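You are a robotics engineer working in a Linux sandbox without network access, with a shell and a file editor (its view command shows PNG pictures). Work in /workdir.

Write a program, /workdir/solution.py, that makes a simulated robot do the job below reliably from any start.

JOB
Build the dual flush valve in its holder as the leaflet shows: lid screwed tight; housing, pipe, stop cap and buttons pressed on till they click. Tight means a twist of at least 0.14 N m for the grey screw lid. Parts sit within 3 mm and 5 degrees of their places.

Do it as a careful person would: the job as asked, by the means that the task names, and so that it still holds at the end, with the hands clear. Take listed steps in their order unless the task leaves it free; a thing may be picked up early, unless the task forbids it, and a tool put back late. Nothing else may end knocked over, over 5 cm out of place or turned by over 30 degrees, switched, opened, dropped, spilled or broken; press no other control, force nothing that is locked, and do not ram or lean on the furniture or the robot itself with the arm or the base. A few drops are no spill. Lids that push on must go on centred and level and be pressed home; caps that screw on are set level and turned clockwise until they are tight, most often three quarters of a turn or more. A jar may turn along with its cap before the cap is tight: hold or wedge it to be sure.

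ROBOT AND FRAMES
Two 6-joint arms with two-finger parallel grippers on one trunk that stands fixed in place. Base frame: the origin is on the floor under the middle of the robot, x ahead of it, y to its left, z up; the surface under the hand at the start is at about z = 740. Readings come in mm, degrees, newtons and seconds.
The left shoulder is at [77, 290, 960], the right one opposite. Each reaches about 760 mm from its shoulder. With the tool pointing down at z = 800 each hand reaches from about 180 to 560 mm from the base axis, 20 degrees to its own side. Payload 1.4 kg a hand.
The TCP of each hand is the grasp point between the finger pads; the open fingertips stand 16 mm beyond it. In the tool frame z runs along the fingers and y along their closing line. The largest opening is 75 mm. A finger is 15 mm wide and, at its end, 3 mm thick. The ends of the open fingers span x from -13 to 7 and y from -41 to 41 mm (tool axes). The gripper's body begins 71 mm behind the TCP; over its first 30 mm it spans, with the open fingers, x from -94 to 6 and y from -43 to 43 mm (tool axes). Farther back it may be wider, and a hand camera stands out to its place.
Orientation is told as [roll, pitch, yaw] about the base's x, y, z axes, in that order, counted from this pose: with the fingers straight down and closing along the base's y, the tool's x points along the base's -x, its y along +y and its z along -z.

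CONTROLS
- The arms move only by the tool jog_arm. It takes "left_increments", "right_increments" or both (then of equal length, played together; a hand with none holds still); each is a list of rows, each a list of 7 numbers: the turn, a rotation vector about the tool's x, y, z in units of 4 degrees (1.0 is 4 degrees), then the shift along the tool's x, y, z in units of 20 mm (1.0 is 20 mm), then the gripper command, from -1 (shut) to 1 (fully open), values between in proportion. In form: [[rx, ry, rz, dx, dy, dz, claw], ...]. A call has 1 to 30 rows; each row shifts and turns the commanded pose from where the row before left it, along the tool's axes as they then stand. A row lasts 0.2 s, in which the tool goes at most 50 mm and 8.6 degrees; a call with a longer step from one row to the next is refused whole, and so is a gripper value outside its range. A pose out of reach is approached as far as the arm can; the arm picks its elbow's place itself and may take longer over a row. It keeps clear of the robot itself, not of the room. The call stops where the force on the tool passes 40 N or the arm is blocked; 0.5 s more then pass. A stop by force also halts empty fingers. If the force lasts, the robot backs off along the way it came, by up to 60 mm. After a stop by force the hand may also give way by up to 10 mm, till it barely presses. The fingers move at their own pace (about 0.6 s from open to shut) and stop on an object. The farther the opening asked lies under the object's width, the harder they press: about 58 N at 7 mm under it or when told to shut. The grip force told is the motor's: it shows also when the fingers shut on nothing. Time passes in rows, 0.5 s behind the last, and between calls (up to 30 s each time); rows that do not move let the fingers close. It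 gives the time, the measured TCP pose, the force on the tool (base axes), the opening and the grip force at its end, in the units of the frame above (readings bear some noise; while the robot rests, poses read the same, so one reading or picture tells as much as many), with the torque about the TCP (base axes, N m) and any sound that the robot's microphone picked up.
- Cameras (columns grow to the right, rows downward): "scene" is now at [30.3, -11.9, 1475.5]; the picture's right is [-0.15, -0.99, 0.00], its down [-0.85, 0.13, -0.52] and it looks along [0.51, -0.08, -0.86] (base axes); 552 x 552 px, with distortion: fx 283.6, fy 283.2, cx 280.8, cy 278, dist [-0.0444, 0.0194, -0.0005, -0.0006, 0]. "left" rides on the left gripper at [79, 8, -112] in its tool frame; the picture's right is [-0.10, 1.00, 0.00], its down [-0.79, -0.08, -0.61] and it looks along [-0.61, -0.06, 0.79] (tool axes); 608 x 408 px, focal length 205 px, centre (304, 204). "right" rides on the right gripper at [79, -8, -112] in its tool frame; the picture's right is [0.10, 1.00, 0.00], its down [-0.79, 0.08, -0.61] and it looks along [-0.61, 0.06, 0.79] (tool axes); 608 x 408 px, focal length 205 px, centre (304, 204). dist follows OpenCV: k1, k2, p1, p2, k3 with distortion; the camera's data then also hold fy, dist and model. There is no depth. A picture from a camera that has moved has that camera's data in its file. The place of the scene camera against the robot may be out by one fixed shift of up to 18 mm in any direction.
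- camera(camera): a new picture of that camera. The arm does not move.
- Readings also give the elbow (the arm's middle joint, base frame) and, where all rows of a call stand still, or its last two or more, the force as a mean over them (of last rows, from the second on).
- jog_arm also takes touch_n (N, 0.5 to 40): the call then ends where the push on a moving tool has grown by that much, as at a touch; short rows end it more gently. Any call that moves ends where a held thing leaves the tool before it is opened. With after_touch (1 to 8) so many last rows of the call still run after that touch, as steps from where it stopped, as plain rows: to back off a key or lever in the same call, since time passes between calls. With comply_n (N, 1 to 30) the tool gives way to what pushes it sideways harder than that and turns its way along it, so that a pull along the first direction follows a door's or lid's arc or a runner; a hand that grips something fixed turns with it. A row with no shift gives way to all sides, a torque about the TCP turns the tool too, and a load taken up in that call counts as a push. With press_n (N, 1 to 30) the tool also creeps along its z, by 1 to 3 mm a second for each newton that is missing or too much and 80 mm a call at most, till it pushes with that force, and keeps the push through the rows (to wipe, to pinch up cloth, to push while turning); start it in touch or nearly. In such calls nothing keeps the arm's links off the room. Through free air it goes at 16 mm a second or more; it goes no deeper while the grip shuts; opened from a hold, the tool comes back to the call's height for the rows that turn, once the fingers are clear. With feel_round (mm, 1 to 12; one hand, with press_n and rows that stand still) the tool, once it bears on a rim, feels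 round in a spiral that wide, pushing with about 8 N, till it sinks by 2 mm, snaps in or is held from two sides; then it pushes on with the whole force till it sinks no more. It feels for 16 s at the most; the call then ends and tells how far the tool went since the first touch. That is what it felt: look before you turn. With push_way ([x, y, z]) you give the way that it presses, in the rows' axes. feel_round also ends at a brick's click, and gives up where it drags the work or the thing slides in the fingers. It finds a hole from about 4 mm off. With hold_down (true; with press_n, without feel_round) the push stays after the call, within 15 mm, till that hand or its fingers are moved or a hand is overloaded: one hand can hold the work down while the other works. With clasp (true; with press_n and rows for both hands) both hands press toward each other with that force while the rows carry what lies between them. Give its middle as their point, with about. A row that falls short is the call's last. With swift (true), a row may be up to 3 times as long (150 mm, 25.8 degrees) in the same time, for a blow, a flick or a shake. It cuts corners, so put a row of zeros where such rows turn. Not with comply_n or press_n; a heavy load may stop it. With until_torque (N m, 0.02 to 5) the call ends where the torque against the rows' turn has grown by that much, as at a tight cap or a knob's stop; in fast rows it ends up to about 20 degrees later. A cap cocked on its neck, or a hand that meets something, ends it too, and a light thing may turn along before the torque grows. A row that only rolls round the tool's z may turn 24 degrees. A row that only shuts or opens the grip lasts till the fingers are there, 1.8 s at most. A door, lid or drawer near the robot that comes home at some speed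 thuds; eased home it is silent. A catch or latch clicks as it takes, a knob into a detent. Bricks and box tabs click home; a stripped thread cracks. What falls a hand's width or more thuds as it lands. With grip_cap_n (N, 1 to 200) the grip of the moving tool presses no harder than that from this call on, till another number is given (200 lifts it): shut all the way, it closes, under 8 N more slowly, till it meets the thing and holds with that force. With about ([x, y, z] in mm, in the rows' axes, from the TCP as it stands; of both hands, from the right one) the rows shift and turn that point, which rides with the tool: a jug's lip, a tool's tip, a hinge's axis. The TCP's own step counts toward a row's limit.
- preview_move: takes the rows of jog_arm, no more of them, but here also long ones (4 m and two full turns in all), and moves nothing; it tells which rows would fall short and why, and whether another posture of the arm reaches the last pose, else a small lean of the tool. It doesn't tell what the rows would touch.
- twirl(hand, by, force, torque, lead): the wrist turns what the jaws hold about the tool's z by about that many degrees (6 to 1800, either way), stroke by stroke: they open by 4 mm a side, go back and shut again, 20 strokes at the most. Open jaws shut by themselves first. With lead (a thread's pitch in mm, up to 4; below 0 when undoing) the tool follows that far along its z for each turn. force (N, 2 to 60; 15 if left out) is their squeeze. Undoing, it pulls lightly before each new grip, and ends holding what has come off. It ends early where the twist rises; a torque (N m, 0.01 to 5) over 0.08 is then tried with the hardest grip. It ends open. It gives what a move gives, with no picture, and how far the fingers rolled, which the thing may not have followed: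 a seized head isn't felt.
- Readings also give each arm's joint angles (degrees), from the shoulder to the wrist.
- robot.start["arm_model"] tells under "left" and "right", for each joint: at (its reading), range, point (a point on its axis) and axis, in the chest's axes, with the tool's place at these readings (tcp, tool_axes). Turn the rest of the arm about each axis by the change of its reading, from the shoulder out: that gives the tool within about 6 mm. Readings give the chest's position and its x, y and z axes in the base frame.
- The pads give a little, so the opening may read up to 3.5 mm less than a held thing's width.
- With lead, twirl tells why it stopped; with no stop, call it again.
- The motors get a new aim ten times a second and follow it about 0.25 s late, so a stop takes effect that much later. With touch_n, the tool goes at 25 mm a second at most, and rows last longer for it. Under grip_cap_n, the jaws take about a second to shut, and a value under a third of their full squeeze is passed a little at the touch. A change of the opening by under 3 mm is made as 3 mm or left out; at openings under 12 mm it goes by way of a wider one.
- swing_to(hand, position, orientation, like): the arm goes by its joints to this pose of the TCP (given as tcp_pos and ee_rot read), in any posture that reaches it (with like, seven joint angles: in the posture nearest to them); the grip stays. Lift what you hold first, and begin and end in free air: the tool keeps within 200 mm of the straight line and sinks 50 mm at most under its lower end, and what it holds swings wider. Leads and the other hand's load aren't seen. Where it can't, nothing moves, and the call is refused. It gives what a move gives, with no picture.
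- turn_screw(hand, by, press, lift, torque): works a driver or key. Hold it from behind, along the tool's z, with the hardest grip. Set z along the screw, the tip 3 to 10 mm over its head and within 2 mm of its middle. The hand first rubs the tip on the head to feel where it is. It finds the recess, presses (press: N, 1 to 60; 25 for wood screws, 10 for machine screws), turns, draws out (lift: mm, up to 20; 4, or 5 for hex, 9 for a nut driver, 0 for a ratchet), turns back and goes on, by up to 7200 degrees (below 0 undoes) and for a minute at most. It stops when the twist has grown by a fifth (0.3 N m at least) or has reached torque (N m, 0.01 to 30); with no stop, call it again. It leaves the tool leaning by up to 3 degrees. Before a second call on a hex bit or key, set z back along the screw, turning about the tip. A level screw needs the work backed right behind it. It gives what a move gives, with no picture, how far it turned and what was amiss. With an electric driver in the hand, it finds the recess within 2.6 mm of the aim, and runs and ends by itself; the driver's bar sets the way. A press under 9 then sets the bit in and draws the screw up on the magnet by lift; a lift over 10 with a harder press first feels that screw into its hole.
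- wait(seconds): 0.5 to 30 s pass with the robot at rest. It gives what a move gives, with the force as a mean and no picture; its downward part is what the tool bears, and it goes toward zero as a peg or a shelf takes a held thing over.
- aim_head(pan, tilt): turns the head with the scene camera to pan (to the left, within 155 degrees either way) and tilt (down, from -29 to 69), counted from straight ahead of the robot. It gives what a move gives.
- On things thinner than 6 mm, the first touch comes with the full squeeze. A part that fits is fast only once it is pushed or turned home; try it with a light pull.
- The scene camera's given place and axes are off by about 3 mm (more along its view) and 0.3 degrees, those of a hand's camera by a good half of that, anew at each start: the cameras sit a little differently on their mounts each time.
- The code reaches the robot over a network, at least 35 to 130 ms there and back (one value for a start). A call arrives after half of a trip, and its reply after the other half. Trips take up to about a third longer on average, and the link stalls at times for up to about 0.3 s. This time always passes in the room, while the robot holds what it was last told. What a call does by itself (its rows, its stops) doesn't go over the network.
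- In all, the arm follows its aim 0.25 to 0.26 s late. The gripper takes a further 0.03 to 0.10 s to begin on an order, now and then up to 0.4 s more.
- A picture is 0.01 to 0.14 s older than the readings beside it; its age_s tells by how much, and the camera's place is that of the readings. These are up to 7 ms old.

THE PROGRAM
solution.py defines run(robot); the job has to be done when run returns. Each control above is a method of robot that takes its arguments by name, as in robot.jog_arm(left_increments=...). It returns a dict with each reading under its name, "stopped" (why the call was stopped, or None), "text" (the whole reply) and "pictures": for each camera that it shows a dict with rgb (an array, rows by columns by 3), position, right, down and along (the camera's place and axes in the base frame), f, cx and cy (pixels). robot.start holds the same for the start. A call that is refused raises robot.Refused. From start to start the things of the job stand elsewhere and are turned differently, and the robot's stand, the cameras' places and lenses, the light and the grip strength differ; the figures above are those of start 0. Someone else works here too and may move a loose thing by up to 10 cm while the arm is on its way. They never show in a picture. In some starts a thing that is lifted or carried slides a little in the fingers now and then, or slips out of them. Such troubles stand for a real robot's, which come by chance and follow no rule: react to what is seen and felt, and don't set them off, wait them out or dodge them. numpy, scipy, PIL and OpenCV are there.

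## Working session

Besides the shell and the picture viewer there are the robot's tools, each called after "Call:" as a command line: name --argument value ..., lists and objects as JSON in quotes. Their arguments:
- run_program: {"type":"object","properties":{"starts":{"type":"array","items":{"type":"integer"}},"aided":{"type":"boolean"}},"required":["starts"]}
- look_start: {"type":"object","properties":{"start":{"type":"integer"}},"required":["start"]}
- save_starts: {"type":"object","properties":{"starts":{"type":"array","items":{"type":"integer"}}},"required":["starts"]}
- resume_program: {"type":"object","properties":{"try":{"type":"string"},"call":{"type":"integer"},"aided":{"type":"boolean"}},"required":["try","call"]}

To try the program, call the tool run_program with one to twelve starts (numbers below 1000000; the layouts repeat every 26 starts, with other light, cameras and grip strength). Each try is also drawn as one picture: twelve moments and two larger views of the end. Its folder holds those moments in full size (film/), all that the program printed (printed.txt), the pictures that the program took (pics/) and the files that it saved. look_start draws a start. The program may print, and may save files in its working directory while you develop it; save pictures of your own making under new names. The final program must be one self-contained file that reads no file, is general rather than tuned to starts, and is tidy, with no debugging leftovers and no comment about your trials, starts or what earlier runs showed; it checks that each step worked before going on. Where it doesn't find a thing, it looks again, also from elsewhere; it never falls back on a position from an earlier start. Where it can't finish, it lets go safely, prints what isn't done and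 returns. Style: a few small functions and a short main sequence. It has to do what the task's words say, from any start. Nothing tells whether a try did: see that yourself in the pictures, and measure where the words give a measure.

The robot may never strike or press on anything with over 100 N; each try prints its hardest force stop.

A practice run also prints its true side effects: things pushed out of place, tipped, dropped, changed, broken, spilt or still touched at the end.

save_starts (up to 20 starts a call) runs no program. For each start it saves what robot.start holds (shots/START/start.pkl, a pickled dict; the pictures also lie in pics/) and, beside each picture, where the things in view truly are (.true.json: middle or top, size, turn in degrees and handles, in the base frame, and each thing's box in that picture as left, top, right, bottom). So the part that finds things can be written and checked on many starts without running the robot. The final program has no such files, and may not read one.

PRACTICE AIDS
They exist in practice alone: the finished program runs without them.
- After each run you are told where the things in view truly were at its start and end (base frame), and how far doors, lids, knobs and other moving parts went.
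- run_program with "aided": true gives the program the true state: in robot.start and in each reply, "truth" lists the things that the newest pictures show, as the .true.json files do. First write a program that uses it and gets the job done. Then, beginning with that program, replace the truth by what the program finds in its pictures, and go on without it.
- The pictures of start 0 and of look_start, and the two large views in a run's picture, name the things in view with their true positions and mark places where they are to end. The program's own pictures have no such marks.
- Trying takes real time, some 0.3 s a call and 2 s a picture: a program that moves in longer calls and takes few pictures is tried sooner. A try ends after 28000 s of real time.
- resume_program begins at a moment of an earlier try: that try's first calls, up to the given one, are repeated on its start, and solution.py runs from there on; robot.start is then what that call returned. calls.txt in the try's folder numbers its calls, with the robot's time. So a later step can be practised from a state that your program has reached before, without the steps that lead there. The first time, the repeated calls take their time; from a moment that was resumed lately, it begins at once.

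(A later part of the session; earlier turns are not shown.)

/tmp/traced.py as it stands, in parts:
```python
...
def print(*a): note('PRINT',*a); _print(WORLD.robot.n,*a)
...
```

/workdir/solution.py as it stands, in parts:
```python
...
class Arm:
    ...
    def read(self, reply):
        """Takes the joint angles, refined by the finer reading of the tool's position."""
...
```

View /workdir/v/a.png

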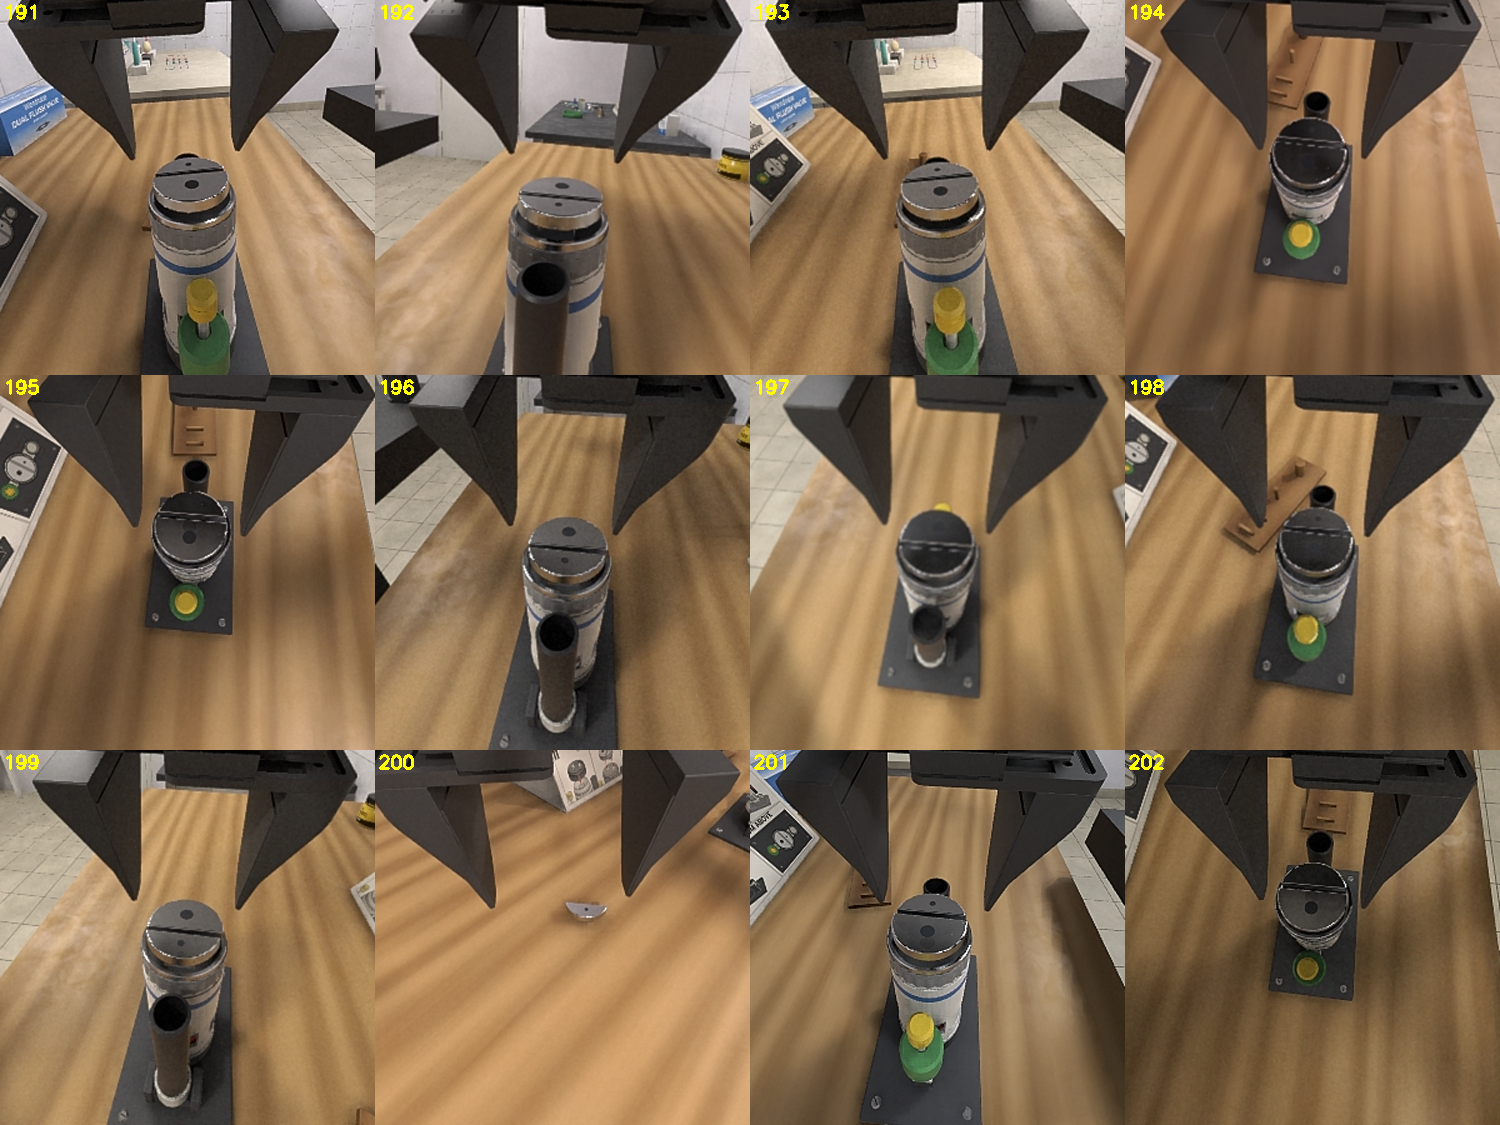

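```bash
cd /workdir && cmp solution.py /tmp/solution_062.py && echo same && wc -l solution.py && python -c "import ast;ast.parse(open('solution.py').read());print('ok')" && diff /tmp/solution_058.py solution.py
```

```text
same
2081 solution.py
ok
1393,1394c1393,1394
< def bench_spots(world, across):
<     return apply(bench(world), np.array([(x, y, 0.0) for x in across for y in (-130, 70)]))[:, :2]
---
> def bench_spots(world, across, ahead=(-130, 70)):
>     return apply(bench(world), np.array([(x, y, 0.0) for x in across for y in ahead]))[:, :2]
1398c1398
<     """Looks for parts until all are known: about where they were lost, then all over the table from other sides."""
---
>     """Looks for parts until all are known: about where they were lost, all over the table, then along its rim."""
1401a1402
>     views += [(spot, 0) for spot in bench_spots(world, (-530, -300, 300, 530), (-200, -20, 160))]
1699,1705c1700,1706
< def set_down(world, body, rest):
<     arm, held = body.arm, body.local
<     carry(world, body, at(z=36) @ rest)
<     glance(world, arm, body)
<     if length(twist(inv(held) @ body.local)[:2]) > 12:
<         raise Trouble(f'the {body.part.name} has turned in the fingers')
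<     T, tip = rest @ inv(body.local), apply(body.local, body.shape.middle)
---
> def rest_as_held(world, body, rest, held):
>     """Turns a resting pose that was chosen for the hold `held` so that the hand stands as planned.
> 
>     Returns that pose and the tool's, if the hand has room there."""
>     arm, change = body.arm, inv(held) @ body.local
>     rest = rest @ at(yaw=heading(change[:3, 0]))
>     T = rest @ inv(body.local)
1706a1708,1717
>     if tilt_of(change) > 12 or np.isinf(crowding(Room(world).for_hand(arm, T[None], arm.gap + 14)[0])):
>         raise Trouble(f'the {body.part.name} has turned in the fingers')
>     return rest, T
> 
> 
> def set_down(world, body, rest, held):
>     arm = body.arm
>     carry(world, body, at(z=36) @ rest_as_held(world, body, rest, held)[0])
>     glance(world, arm, body)
>     (rest, T), tip = rest_as_held(world, body, rest, held), apply(body.local, body.shape.middle)
1724c1735
<         set_down(world, body, rest)
---
>         set_down(world, body, rest, inv(grasp.T))
1738c1749
<     set_down(world, body, tools[tip, spot] @ body.local)
---
>     set_down(world, body, tools[tip, spot] @ body.local, body.local)
```

Call:
run_program --starts '[203,204,205,206,207,208,209,210,211,212,213,214]'

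```text
start 203: the program ran to its end; ended at 1565 s after 774 calls; force stops 0; side effects: none; picture: runs/062_start203/film.png
truly, at the start (base frame, mm): valve seat middle [496.0, -38.0, 798.0], turned -80.0 degrees; red seal washer middle [642.0, -295.0, 758.0], turned -76.0 degrees; grey lift tube middle [527.0, -560.0, 788.0], turned 60.0 degrees; blue float middle [532.0, -460.0, 755.0], turned 161.0 degrees; steel ring weight middle [368.0, -152.0, 744.0], turned 172.0 degrees; green float middle [315.0, -196.0, 754.0], turned -91.0 degrees; white valve housing middle [503.0, 131.0, 768.0], turned -30.0 degrees; black overflow pipe middle [669.0, -404.0, 808.0], turned -76.0 degrees; yellow stop cap middle [536.0, -337.0, 747.0], turned -123.0 degrees; grey screw lid middle [629.0, -103.0, 751.0], turned -136.0 degrees; large flush button middle [639.0, 74.0, 748.0], turned 180.0 degrees; small flush button middle [370.0, -11.0, 748.0], turned -179.0 degrees
truly, at the end (base frame, mm): valve seat middle [497.0, -203.0, 806.0], turned -91.0 degrees; red seal washer middle [497.0, -200.0, 780.0], turned 27.0 degrees; grey lift tube middle [497.0, -200.0, 830.0], turned 89.0 degrees; blue float middle [498.0, -200.0, 825.0], turned -20.0 degrees; green float middle [498.0, -153.0, 820.0], turned 13.0 degrees; white valve housing middle [497.0, -200.0, 828.0], turned 179.0 degrees; black overflow pipe middle [496.0, -247.0, 831.0], turned 29.0 degrees; yellow stop cap middle [498.0, -152.0, 862.0], turned -93.0 degrees; grey screw lid middle [497.0, -200.0, 886.0], turned -91.0 degrees; large flush button middle [497.0, -190.0, 898.0], turned -91.0 degrees; small flush button middle [497.0, -216.0, 898.0], turned -90.0 degrees
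Trying again: the valve seat does not sit right.
Trying again: stopped in row 7 (right hand): the held thing left the tool; the commanded pose is now the measured one.
Trying again: the small button does not click.
The valve is built.

start 204: the program ran to its end; ended at 1661 s after 806 calls; force stops 0; side effects: none; picture: runs/062_start204/film.png
truly, at the start (base frame, mm): valve seat middle [580.0, 63.0, 798.0], turned -132.0 degrees; red seal washer middle [523.0, -228.0, 758.0], turned -78.0 degrees; grey lift tube middle [342.0, -187.0, 788.0], turned 83.0 degrees; blue float middle [615.0, -61.0, 755.0], turned 35.0 degrees; steel ring weight middle [494.0, -473.0, 744.0], turned -82.0 degrees; green float middle [651.0, -253.0, 754.0], turned -157.0 degrees; white valve housing middle [578.0, 199.0, 768.0], turned -155.0 degrees; black overflow pipe middle [546.0, -339.0, 808.0], turned -78.0 degrees; yellow stop cap middle [381.0, -285.0, 747.0], turned 23.0 degrees; grey screw lid middle [358.0, 30.0, 751.0], turned 8.0 degrees; large flush button middle [379.0, 208.0, 748.0], turned 45.0 degrees; small flush button middle [477.0, 310.0, 748.0], turned -164.0 degrees; peg board middle [535.0, -285.0, 757.0], turned -78.0 degrees
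truly, at the end (base frame, mm): valve seat middle [497.0, -103.0, 806.0], turned -89.0 degrees; grey lift tube middle [497.0, -100.0, 830.0], turned 22.0 degrees; green float middle [496.0, -52.0, 820.0], turned -65.0 degrees; white valve housing middle [497.0, -100.0, 828.0], turned 91.0 degrees; black overflow pipe middle [498.0, -147.0, 831.0], turned -2.0 degrees; yellow stop cap middle [496.0, -52.0, 862.0], turned 100.0 degrees; grey screw lid middle [497.0, -100.0, 886.0], turned -87.0 degrees; large flush button middle [496.0, -89.0, 898.0], turned -85.0 degrees; small flush button middle [497.0, -115.0, 898.0], turned -87.0 degrees
The valve is built.

start 205: the program ran to its end; ended at 1779 s after 785 calls; force stops 0; side effects: none; picture: runs/062_start205/film.png
truly, at the start (base frame, mm): valve seat middle [358.0, 588.0, 798.0], turned -159.0 degrees; red seal washer middle [478.0, 11.0, 758.0], turned -100.0 degrees; grey lift tube middle [328.0, 189.0, 788.0], turned -128.0 degrees; blue float middle [623.0, -73.0, 755.0], turned 88.0 degrees; steel ring weight middle [368.0, -110.0, 744.0], turned -75.0 degrees; green float middle [448.0, -201.0, 754.0], turned -96.0 degrees; white valve housing middle [446.0, 479.0, 768.0], turned -11.0 degrees; black overflow pipe middle [458.0, -101.0, 808.0], turned -100.0 degrees; yellow stop cap middle [295.0, 55.0, 747.0], turned 126.0 degrees; grey screw lid middle [665.0, 379.0, 751.0], turned -9.0 degrees; large flush button middle [715.0, 452.0, 748.0], turned 178.0 degrees; small flush button middle [538.0, 379.0, 748.0], turned 174.0 degrees; peg board middle [467.0, -47.0, 757.0], turned -100.0 degrees
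truly, at the end (base frame, mm): valve seat middle [447.0, 147.0, 806.0], turned -90.0 degrees; green float middle [447.0, 198.0, 820.0], turned -127.0 degrees; white valve housing middle [447.0, 150.0, 828.0], turned 89.0 degrees; black overflow pipe middle [446.0, 103.0, 831.0], turned -27.0 degrees; yellow stop cap middle [447.0, 198.0, 862.0], turned -69.0 degrees; grey screw lid middle [447.0, 150.0, 886.0], turned -90.0 degrees; large flush button middle [447.0, 161.0, 898.0], turned -89.0 degrees; small flush button middle [447.0, 135.0, 898.0], turned -89.0 degrees
Trying again: the valve seat is not where it was.
Trying again: the housing lies differently.
The valve is built.

start 206: the program ran to its end; ended at 1360 s after 667 calls; force stops 0; side effects: none; picture: runs/062_start206/film.png
truly, at the start (base frame, mm): valve seat middle [473.0, 131.0, 798.0], turned 62.0 degrees; red seal washer middle [590.0, -302.0, 758.0], turned -101.0 degrees; grey lift tube middle [632.0, -153.0, 788.0], turned -43.0 degrees; blue float middle [348.0, -171.0, 755.0], turned 7.0 degrees; steel ring weight middle [489.0, -315.0, 744.0], turned -53.0 degrees; green float middle [354.0, -416.0, 754.0], turned -92.0 degrees; white valve housing middle [581.0, 310.0, 768.0], turned -167.0 degrees; black overflow pipe middle [568.0, -413.0, 808.0], turned -101.0 degrees; yellow stop cap middle [417.0, -114.0, 747.0], turned 128.0 degrees; grey screw lid middle [364.0, 256.0, 751.0], turned -62.0 degrees; large flush button middle [631.0, -27.0, 748.0], turned 73.0 degrees; small flush button middle [388.0, 22.0, 748.0], turned -162.0 degrees; peg board middle [579.0, -359.0, 757.0], turned -101.0 degrees
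truly, at the end (base frame, mm): valve seat middle [497.0, -104.0, 806.0], turned -90.0 degrees; grey lift tube middle [497.0, -101.0, 830.0], turned -28.0 degrees; blue float middle [497.0, -101.0, 825.0], turned -1.0 degrees; green float middle [497.0, -53.0, 820.0], turned 90.0 degrees; white valve housing middle [497.0, -101.0, 828.0], turned 89.0 degrees; black overflow pipe middle [497.0, -148.0, 831.0], turned -10.0 degrees; yellow stop cap middle [497.0, -53.0, 862.0], turned 99.0 degrees; grey screw lid middle [497.0, -101.0, 886.0], turned -89.0 degrees; large flush button middle [497.0, -90.0, 898.0], turned -89.0 degrees; small flush button middle [497.0, -116.0, 898.0], turned -89.0 degrees
The valve is built.

start 207: the program ran to its end; ended at 1478 s after 714 calls; force stops 0; side effects: none; picture: runs/062_start207/film.png
truly, at the start (base frame, mm): valve seat middle [323.0, 173.0, 798.0], turned 87.0 degrees; red seal washer middle [470.0, -173.0, 758.0], turned -118.0 degrees; grey lift tube middle [570.0, -142.0, 788.0], turned -118.0 degrees; blue float middle [339.0, -393.0, 755.0], turned -152.0 degrees; steel ring weight middle [236.0, -194.0, 744.0], turned 118.0 degrees; green float middle [323.0, -199.0, 754.0], turned 173.0 degrees; white valve housing middle [497.0, 232.0, 768.0], turned 128.0 degrees; black overflow pipe middle [418.0, -273.0, 808.0], turned -118.0 degrees; yellow stop cap middle [274.0, -49.0, 747.0], turned -15.0 degrees; grey screw lid middle [480.0, 359.0, 751.0], turned -65.0 degrees; large flush button middle [259.0, 23.0, 748.0], turned -142.0 degrees; small flush button middle [334.0, 399.0, 748.0], turned -150.0 degrees; peg board middle [443.0, -224.0, 757.0], turned -118.0 degrees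; valve leaflet middle [717.0, 90.0, 873.0], turned -89.0 degrees
truly, at the end (base frame, mm): valve seat middle [397.0, -3.0, 806.0], turned -91.0 degrees; grey lift tube middle [397.0, 0.0, 830.0], turned -42.0 degrees; green float middle [398.0, 48.0, 820.0], turned 172.0 degrees; white valve housing middle [397.0, 0.0, 828.0], turned 90.0 degrees; black overflow pipe middle [397.0, -47.0, 831.0], turned -43.0 degrees; yellow stop cap middle [398.0, 48.0, 862.0], turned 135.0 degrees; grey screw lid middle [397.0, 0.0, 886.0], turned -90.0 degrees; large flush button middle [397.0, 11.0, 898.0], turned -91.0 degrees; small flush button middle [397.0, -15.0, 898.0], turned -90.0 degrees
Trying again: the ring weight is not seen at its place.
Trying again: the screw lid is not where it was.
The valve is built.

start 208: the program ran to its end; ended at 1163 s after 575 calls; force stops 0; side effects: none; picture: runs/062_start208/film.png
truly, at the start (base frame, mm): valve seat middle [490.0, 115.0, 798.0], turned -4.0 degrees; red seal washer middle [459.0, -197.0, 758.0], turned -84.0 degrees; grey lift tube middle [555.0, -251.0, 788.0], turned 42.0 degrees; blue float middle [376.0, -215.0, 755.0], turned 30.0 degrees; steel ring weight middle [309.0, -414.0, 744.0], turned -40.0 degrees; green float middle [310.0, -197.0, 754.0], turned 138.0 degrees; white valve housing middle [398.0, 234.0, 768.0], turned 95.0 degrees; black overflow pipe middle [470.0, -309.0, 808.0], turned -84.0 degrees; yellow stop cap middle [320.0, -279.0, 747.0], turned -55.0 degrees; grey screw lid middle [333.0, -87.0, 751.0], turned 86.0 degrees; large flush button middle [359.0, 47.0, 748.0], turned -158.0 degrees; small flush button middle [581.0, 237.0, 748.0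], turned -117.0 degrees; peg board middle [465.0, -254.0, 757.0], turned -84.0 degrees
truly, at the end (base frame, mm): valve seat middle [447.0, -53.0, 806.0], turned -91.0 degrees; red seal washer middle [447.0, -50.0, 780.0], turned -173.0 degrees; grey lift tube middle [447.0, -50.0, 830.0], turned 14.0 degrees; green float middle [448.0, -2.0, 820.0], turned -135.0 degrees; white valve housing middle [447.0, -50.0, 828.0], turned 179.0 degrees; black overflow pipe middle [446.0, -97.0, 831.0], turned -8.0 degrees; yellow stop cap middle [448.0, -2.0, 862.0], turned 47.0 degrees; grey screw lid middle [447.0, -50.0, 886.0], turned -89.0 degrees; large flush button middle [447.0, -40.0, 898.0], turned -88.0 degrees; small flush button middle [447.0, -65.0, 898.0], turned -88.0 degrees; peg board middle [463.0, -255.0, 757.0], turned -85.0 degrees
Trying again: the housing is not where it was.
Trying again: the green float is not seen at its place.
The valve is built.

start 209: the program ran to its end; ended at 1387 s after 678 calls; force stops 0; side effects: none; picture: runs/062_start209/film.png
truly, at the start (base frame, mm): valve seat middle [452.0, 195.0, 798.0], turned -3.0 degrees; red seal washer middle [470.0, -266.0, 758.0], turned -69.0 degrees; grey lift tube middle [251.0, -317.0, 788.0], turned -35.0 degrees; blue float middle [608.0, -276.0, 755.0], turned -168.0 degrees; steel ring weight middle [360.0, 96.0, 744.0], turned -9.0 degrees; green float middle [554.0, -79.0, 754.0], turned 122.0 degrees; white valve housing middle [578.0, 27.0, 768.0], turned -18.0 degrees; black overflow pipe middle [510.0, -372.0, 808.0], turned -69.0 degrees; yellow stop cap middle [404.0, -179.0, 747.0], turned 63.0 degrees; grey screw lid middle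 [515.0, 375.0, 751.0], turned -56.0 degrees; large flush button middle [619.0, 263.0, 748.0], turned 71.0 degrees; small flush button middle [368.0, -64.0, 748.0], turned 121.0 degrees; peg board middle [491.0, -320.0, 757.0], turned -69.0 degrees
truly, at the end (base frame, mm): valve seat middle [447.0, -53.0, 806.0], turned -91.0 degrees; grey lift tube middle [447.0, -50.0, 830.0], turned -111.0 degrees; green float middle [449.0, -3.0, 820.0], turned 106.0 degrees; white valve housing middle [447.0, -50.0, 828.0], turned 88.0 degrees; black overflow pipe middle [446.0, -97.0, 831.0], turned 5.0 degrees; yellow stop cap middle [448.0, -2.0, 862.0], turned 152.0 degrees; grey screw lid middle [447.0, -50.0, 886.0], turned -92.0 degrees; large flush button middle [448.0, -40.0, 898.0], turned -91.0 degrees; small flush button middle [447.0, -66.0, 898.0], turned -91.0 degrees; peg board middle [490.0, -320.0, 757.0], turned -70.0 degrees
Trying again: the large button is not where it was.
The valve is built.

start 210: the program ran to its end; ended at 1120 s after 577 calls; force stops 0; side effects: none; picture: runs/062_start210/film.png
truly, at the start (base frame, mm): valve seat middle [594.0, -146.0, 798.0], turned -3.0 degrees; red seal washer middle [433.0, -300.0, 758.0], turned -64.0 degrees; grey lift tube middle [306.0, -445.0, 788.0], turned -36.0 degrees; blue float middle [304.0, -300.0, 755.0], turned -27.0 degrees; steel ring weight middle [576.0, -313.0, 744.0], turned 58.0 degrees; green float middle [610.0, -371.0, 754.0], turned -179.0 degrees; white valve housing middle [475.0, 63.0, 768.0], turned -87.0 degrees; black overflow pipe middle [482.0, -402.0, 808.0], turned -64.0 degrees; yellow stop cap middle [334.0, -120.0, 747.0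], turned 125.0 degrees; grey screw lid middle [605.0, -45.0, 751.0], turned -50.0 degrees; large flush button middle [329.0, -213.0, 748.0], turned 24.0 degrees; small flush button middle [304.0, -74.0, 748.0], turned -96.0 degrees; peg board middle [458.0, -353.0, 757.0], turned -64.0 degrees
truly, at the end (base frame, mm): valve seat middle [447.0, -153.0, 806.0], turned -91.0 degrees; red seal washer middle [447.0, -151.0, 780.0], turned -36.0 degrees; grey lift tube middle [447.0, -150.0, 830.0], turned 23.0 degrees; steel ring weight middle [447.0, -150.0, 845.0], turned -126.0 degrees; green float middle [448.0, -103.0, 820.0], turned -180.0 degrees; white valve housing middle [447.0, -150.0, 828.0], turned -91.0 degrees; black overflow pipe middle [446.0, -197.0, 831.0], turned 9.0 degrees; yellow stop cap middle [448.0, -102.0, 862.0], turned 138.0 degrees; grey screw lid middle [447.0, -150.0, 886.0], turned -91.0 degrees; large flush button middle [447.0, -140.0, 898.0], turned -90.0 degrees; small flush button middle [447.0, -166.0, 898.0], turned -90.0 degrees; peg board middle [457.0, -353.0, 757.0], turned -65.0 degrees
The valve is built.

start 211: the program ran to its end; ended at 1494 s after 677 calls; force stops 0; side effects: none; picture: runs/062_start211/film.png
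truly, at the start (base frame, mm): valve seat middle [437.0, 166.0, 798.0], turned 148.0 degrees; red seal washer middle [576.0, -192.0, 758.0], turned -113.0 degrees; grey lift tube middle [412.0, -194.0, 788.0], turned 174.0 degrees; blue float middle [259.0, -167.0, 755.0], turned -62.0 degrees; steel ring weight middle [272.0, -243.0, 744.0], turned 45.0 degrees; green float middle [413.0, -132.0, 754.0], turned 13.0 degrees; white valve housing middle [448.0, 420.0, 768.0], turned 24.0 degrees; black overflow pipe middle [533.0, -297.0, 808.0], turned -113.0 degrees; yellow stop cap middle [336.0, -141.0, 747.0], turned 116.0 degrees; grey screw lid middle [578.0, 158.0, 751.0], turned -165.0 degrees; large flush button middle [609.0, 300.0, 748.0], turned 132.0 degrees; small flush button middle [285.0, 76.0, 748.0], turned -140.0 degrees; peg board middle [554.0, -246.0, 757.0], turned -113.0 degrees
truly, at the end (base frame, mm): valve seat middle [447.0, -3.0, 806.0], turned -91.0 degrees; grey lift tube middle [447.0, 0.0, 830.0], turned 153.0 degrees; green float middle [449.0, 47.0, 820.0], turned -108.0 degrees; white valve housing middle [447.0, 0.0, 828.0], turned 178.0 degrees; black overflow pipe middle [446.0, -47.0, 831.0], turned -33.0 degrees; yellow stop cap middle [448.0, 48.0, 862.0], turned -21.0 degrees; grey screw lid middle [447.0, 0.0, 886.0], turned -92.0 degrees; large flush button middle [448.0, 10.0, 898.0], turned -92.0 degrees; small flush button middle [447.0, -15.0, 898.0], turned -91.0 degrees
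Trying again: the housing is not where it was.
The valve is built.

start 212: the program ran to its end; ended at 1399 s after 674 calls; force stops 0; side effects: none; picture: runs/062_start212/film.png
truly, at the start (base frame, mm): valve seat middle [348.0, 242.0, 798.0], turned 42.0 degrees; red seal washer middle [496.0, -124.0, 758.0], turned -76.0 degrees; grey lift tube middle [545.0, -29.0, 788.0], turned 41.0 degrees; blue float middle [508.0, 72.0, 755.0], turned -166.0 degrees; steel ring weight middle [395.0, -137.0, 744.0], turned 7.0 degrees; green float middle [333.0, -284.0, 754.0], turned 112.0 degrees; white valve housing middle [649.0, 245.0, 768.0], turned -141.0 degrees; black overflow pipe middle [523.0, -234.0, 808.0], turned -76.0 degrees; yellow stop cap middle [422.0, -243.0, 747.0], turned -19.0 degrees; grey screw lid middle [290.0, -148.0, 751.0], turned 168.0 degrees; large flush button middle [245.0, 129.0, 748.0], turned 13.0 degrees; small flush button middle [326.0, -23.0, 748.0], turned -68.0 degrees; peg board middle [510.0, -181.0, 757.0], turned -76.0 degrees; valve leaflet middle [743.0, -91.0, 873.0], turned -82.0 degrees
truly, at the end (base frame, mm): valve seat middle [397.0, -3.0, 806.0], turned -91.0 degrees; grey lift tube middle [397.0, 0.0, 830.0], turned 83.0 degrees; green float middle [398.0, 48.0, 820.0], turned -161.0 degrees; white valve housing middle [397.0, 0.0, 828.0], turned 178.0 degrees; black overflow pipe middle [396.0, -47.0, 831.0], turned -62.0 degrees; yellow stop cap middle [398.0, 48.0, 862.0], turned -5.0 degrees; grey screw lid middle [397.0, 0.0, 886.0], turned -91.0 degrees; large flush button middle [398.0, 10.0, 898.0], turned -92.0 degrees; small flush button middle [397.0, -15.0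, 898.0], turned -91.0 degrees
Trying again: stopped in row 7 (right hand): the held thing left the tool; the commanded pose is now the measured one.
Trying again: the housing lies differently.
The valve is built.

start 213: the program ran to its end; ended at 1352 s after 638 calls; force stops 0; side effects: none; picture: runs/062_start213/film.png
truly, at the start (base frame, mm): valve seat middle [627.0, 8.0, 798.0], turned 43.0 degrees; red seal washer middle [498.0, -369.0, 758.0], turned -92.0 degrees; grey lift tube middle [424.0, -288.0, 788.0], turned 143.0 degrees; blue float middle [553.0, -283.0, 755.0], turned 105.0 degrees; steel ring weight middle [642.0, -316.0, 744.0], turned -114.0 degrees; green float middle [711.0, -458.0, 754.0], turned -179.0 degrees; white valve housing middle [524.0, 211.0, 768.0], turned -13.0 degrees; black overflow pipe middle [493.0, -482.0, 808.0], turned -92.0 degrees; yellow stop cap middle [425.0, -452.0, 747.0], turned -141.0 degrees; grey screw lid middle [483.0, 16.0, 751.0], turned 104.0 degrees; large flush button middle [339.0, -7.0, 748.0], turned -8.0 degrees; small flush button middle [325.0, 61.0, 748.0], turned -145.0 degrees; peg board middle [495.0, -427.0, 757.0], turned -92.0 degrees
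truly, at the end (base frame, mm): valve seat middle [497.0, -153.0, 806.0], turned -91.0 degrees; red seal washer middle [497.0, -150.0, 780.0], turned -125.0 degrees; grey lift tube middle [497.0, -150.0, 830.0], turned 11.0 degrees; blue float middle [498.0, -150.0, 825.0], turned -179.0 degrees; steel ring weight middle [498.0, -150.0, 845.0], turned -67.0 degrees; green float middle [498.0, -102.0, 820.0], turned 134.0 degrees; white valve housing middle [497.0, -150.0, 828.0], turned 179.0 degrees; black overflow pipe middle [496.0, -197.0, 831.0], turned -3.0 degrees; yellow stop cap middle [498.0, -102.0, 862.0], turned 23.0 degrees; grey screw lid middle [497.0, -150.0, 886.0], turned -91.0 degrees; large flush button middle [497.0, -140.0, 898.0], turned -90.0 degrees; small flush button middle [497.0, -165.0, 898.0], turned -91.0 degrees; peg board middle [496.0, -427.0, 757.0], turned -92.0 degrees
Trying again: the large button does not click.
The valve is built.

start 214: the program ran to its end; ended at 1214 s after 623 calls; force stops 0; side effects: none; picture: runs/062_start214/film.png
truly, at the start (base frame, mm): valve seat middle [487.0, 302.0, 798.0], turned -169.0 degrees; red seal washer middle [584.0, -208.0, 758.0], turned -111.0 degrees; grey lift tube middle [564.0, 82.0, 788.0], turned 157.0 degrees; blue float middle [333.0, -9.0, 755.0], turned -2.0 degrees; steel ring weight middle [561.0, -60.0, 744.0], turned 155.0 degrees; green float middle [366.0, -242.0, 754.0], turned -176.0 degrees; white valve housing middle [465.0, 201.0, 768.0], turned -179.0 degrees; black overflow pipe middle [543.0, -313.0, 808.0], turned -111.0 degrees; yellow stop cap middle [337.0, -184.0, 747.0], turned -53.0 degrees; grey screw lid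 middle [353.0, -105.0, 751.0], turned -108.0 degrees; large flush button middle [656.0, 253.0, 748.0], turned -73.0 degrees; small flush button middle [373.0, 106.0, 748.0], turned -17.0 degrees; peg board middle [563.0, -262.0, 757.0], turned -111.0 degrees
truly, at the end (base frame, mm): valve seat middle [447.0, -53.0, 806.0], turned -91.0 degrees; grey lift tube middle [447.0, -50.0, 830.0], turned 155.0 degrees; green float middle [448.0, -2.0, 820.0], turned -179.0 degrees; white valve housing middle [447.0, -50.0, 828.0], turned 89.0 degrees; black overflow pipe middle [447.0, -97.0, 831.0], turned -34.0 degrees; yellow stop cap middle [448.0, -2.0, 862.0], turned -57.0 degrees; grey screw lid middle [447.0, -50.0, 886.0], turned -91.0 degrees; large flush button middle [447.0, -40.0, 898.0], turned -90.0 degrees; small flush button middle [447.0, -65.0, 898.0], turned -90.0 degrees
Trying again: the ring weight is not where it was.
The valve is built.
```

```bash
cd /workdir && python dev/ends.py 062 && cp v/a.png v/ends062.png && python dev/inner.py 062 && cp v/a.png v/inner062.png; cat dev/inner.py; cat dev/ends.py
```

```text
# the last near picture in which the blue float stands free on the tube
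import sys,glob,cv2,numpy as np,os
ims=[]
for d in sorted(glob.glob(f'/workdir/runs/{sys.argv[1]}_*')):
    fs=[f for f in sorted(glob.glob(d+'/pics/*.png'),key=lambda f:int(os.path.basename(f).split('_')[0])) if 'scene' not in f]
    def blue(f):
        im=cv2.imread(f)[0:230,240:370].astype(float)+4; m=np.uint8((np.log(im[...,0]/im[...,2])>.45)&(np.log(im[...,0]/im[...,1])>.2))
        return cv2.erode(m,np.ones((11,31))).sum()
    c=np.array([blue(f) for f in fs[:int(.62*len(fs))]]); k=np.flatnonzero(c>60); k=k[k<k[0]+45]
    f=fs[k[-1]]; im=cv2.imread(f)[0:300,154:454][::-1,::-1].copy(); im=cv2.resize(im,None,fx=1.25,fy=1.25,interpolation=cv2.INTER_CUBIC); cv2.putText(im,d.split('start')[1]+' '+os.path.basename(f),(3,18),0,.6,(0,255,255),2); ims.append(im)
while len(ims)%4: ims.append(ims[0]*0)
cv2.imwrite('/workdir/v/a.png',np.vstack([np.hstack(ims[i:i+4]) for i in range(0,len(ims),4)]))
# last close-up of each try, and the one after the ring weight went on
import sys,glob,cv2,numpy as np,os
ims=[]
for d in sorted(glob.glob(f'/workdir/runs/{sys.argv[1]}_*')):
    fs=[f for f in sorted(glob.glob(d+'/pics/*.png'),key=lambda f:int(os.path.basename(f).split('_')[0])) if 'scene' not in f]
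    im=cv2.imread(fs[-1])[0:300,154:454][::-1,::-1].copy(); im=cv2.resize(im,None,fx=1.25,fy=1.25,interpolation=cv2.INTER_CUBIC); cv2.putText(im,d.split('start')[1],(3,18),0,.6,(0,255,255),2); ims.append(im)
while len(ims)%4: ims.append(ims[0]*0)
cv2.imwrite('/workdir/v/a.png',np.vstack([np.hstack(ims[i:i+4]) for i in range(0,len(ims),4)]))
```

View /workdir/v/ends062.png

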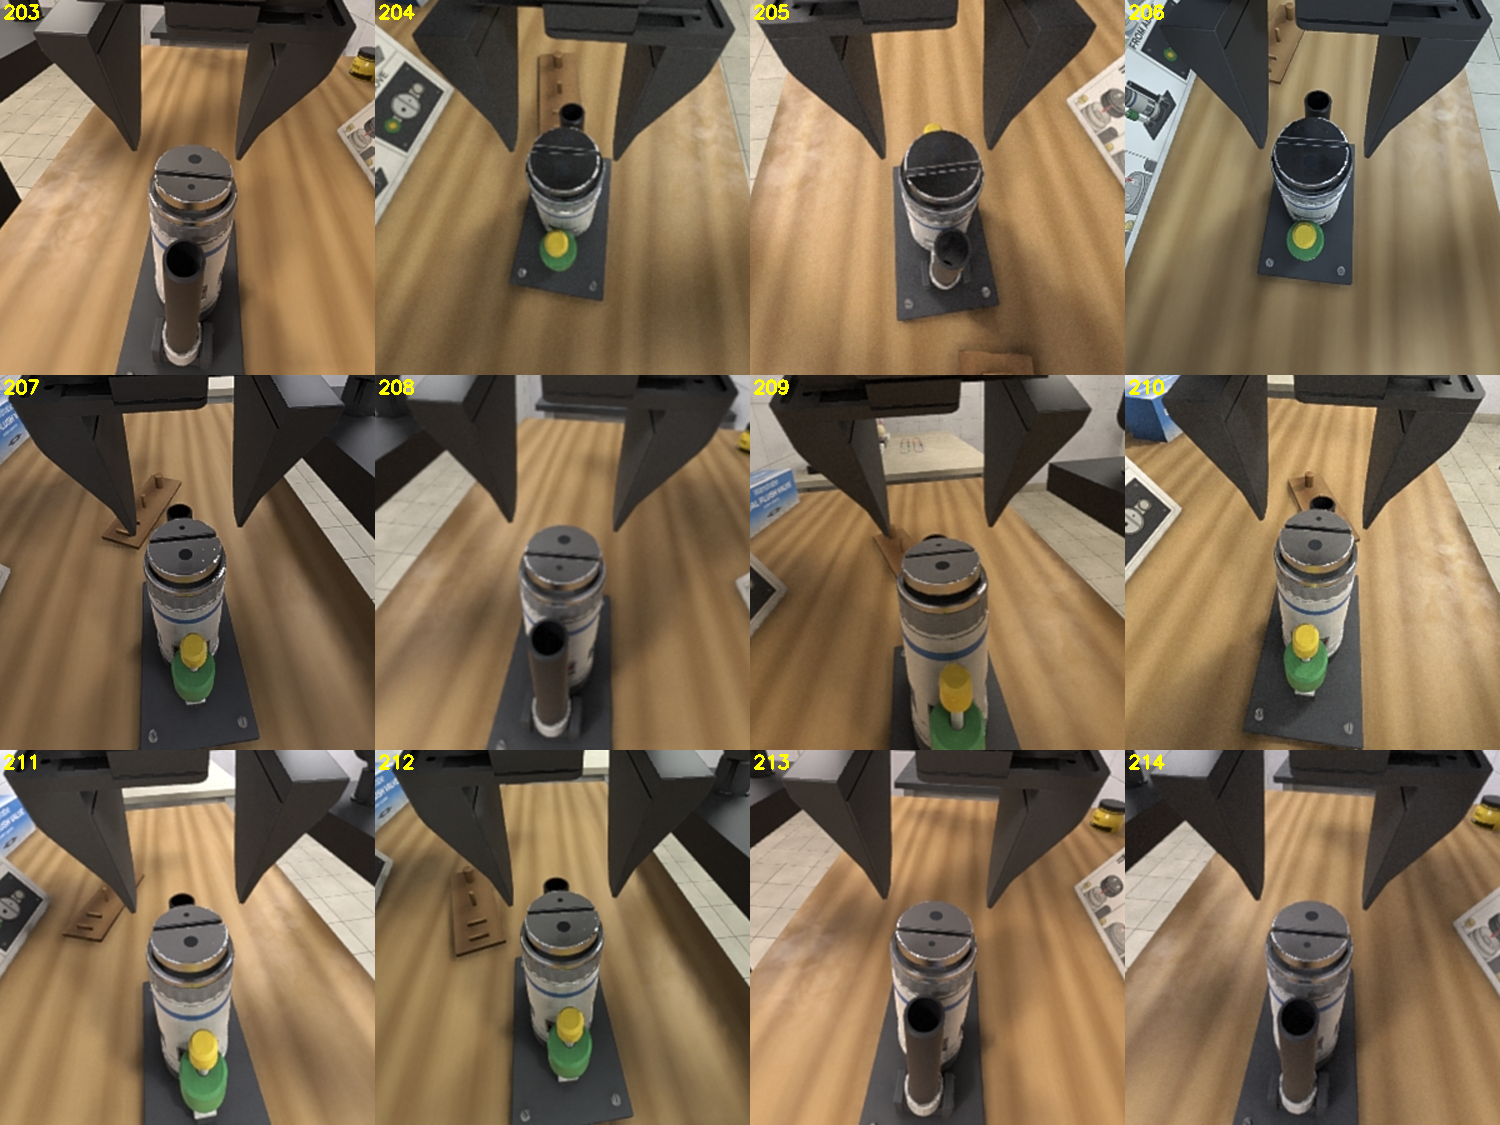

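View /workdir/v/inner062.png

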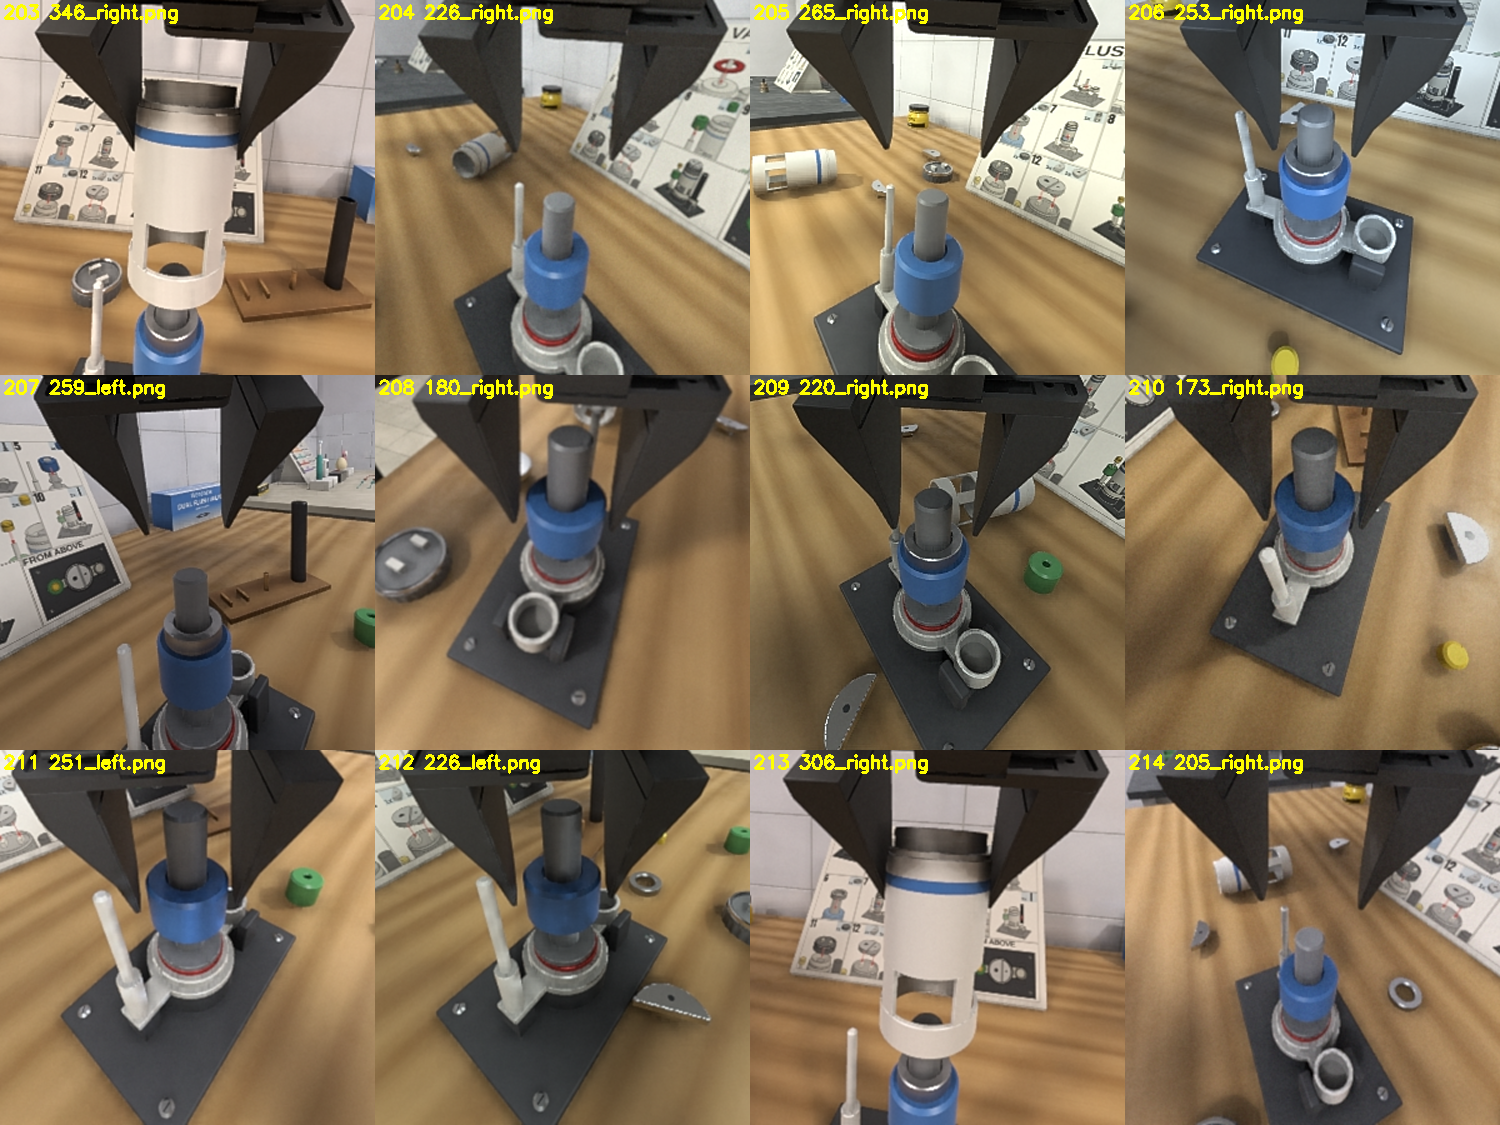

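```bash
cd /workdir && cat > dev/ring.py <<'EOF'
# for each try the last three near pictures with the blue float in the middle strip, before the housing covers it
import sys,glob,cv2,numpy as np,os
rows=[]
for n in sys.argv[2:]:
    d=f'/workdir/runs/{sys.argv[1]}_start{n}'
    fs=[f for f in sorted(glob.glob(d+'/pics/*.png'),key=lambda f:int(os.path.basename(f).split('_')[0])) if 'scene' not in f]
    def blue(f):
        im=cv2.imread(f)[0:230,240:370].astype(float)+4; m=np.uint8((np.log(im[...,0]/im[...,2])>.45)&(np.log(im[...,0]/im[...,1])>.2))
        return cv2.erode(m,np.ones((11,23))).sum()
    c=np.array([blue(f) for f in fs[:int(.72*len(fs))]]); k=np.flatnonzero(c>40)
    ims=[]
    for j in k[np.linspace(max(0,len(k)-11),len(k)-1,6).astype(int)]:
        f=fs[j]; im=cv2.imread(f)[0:240,184:424][::-1,::-1].copy(); cv2.putText(im,n+' '+os.path.basename(f),(3,14),0,.5,(0,255,255),1); ims.append(im)
    rows.append(np.hstack(ims))
cv2.imwrite('/workdir/v/a.png',np.vstack(rows))
EOF
python dev/ring.py 062 204 205 207 208 211 212 214
```

```text
(no output)
```

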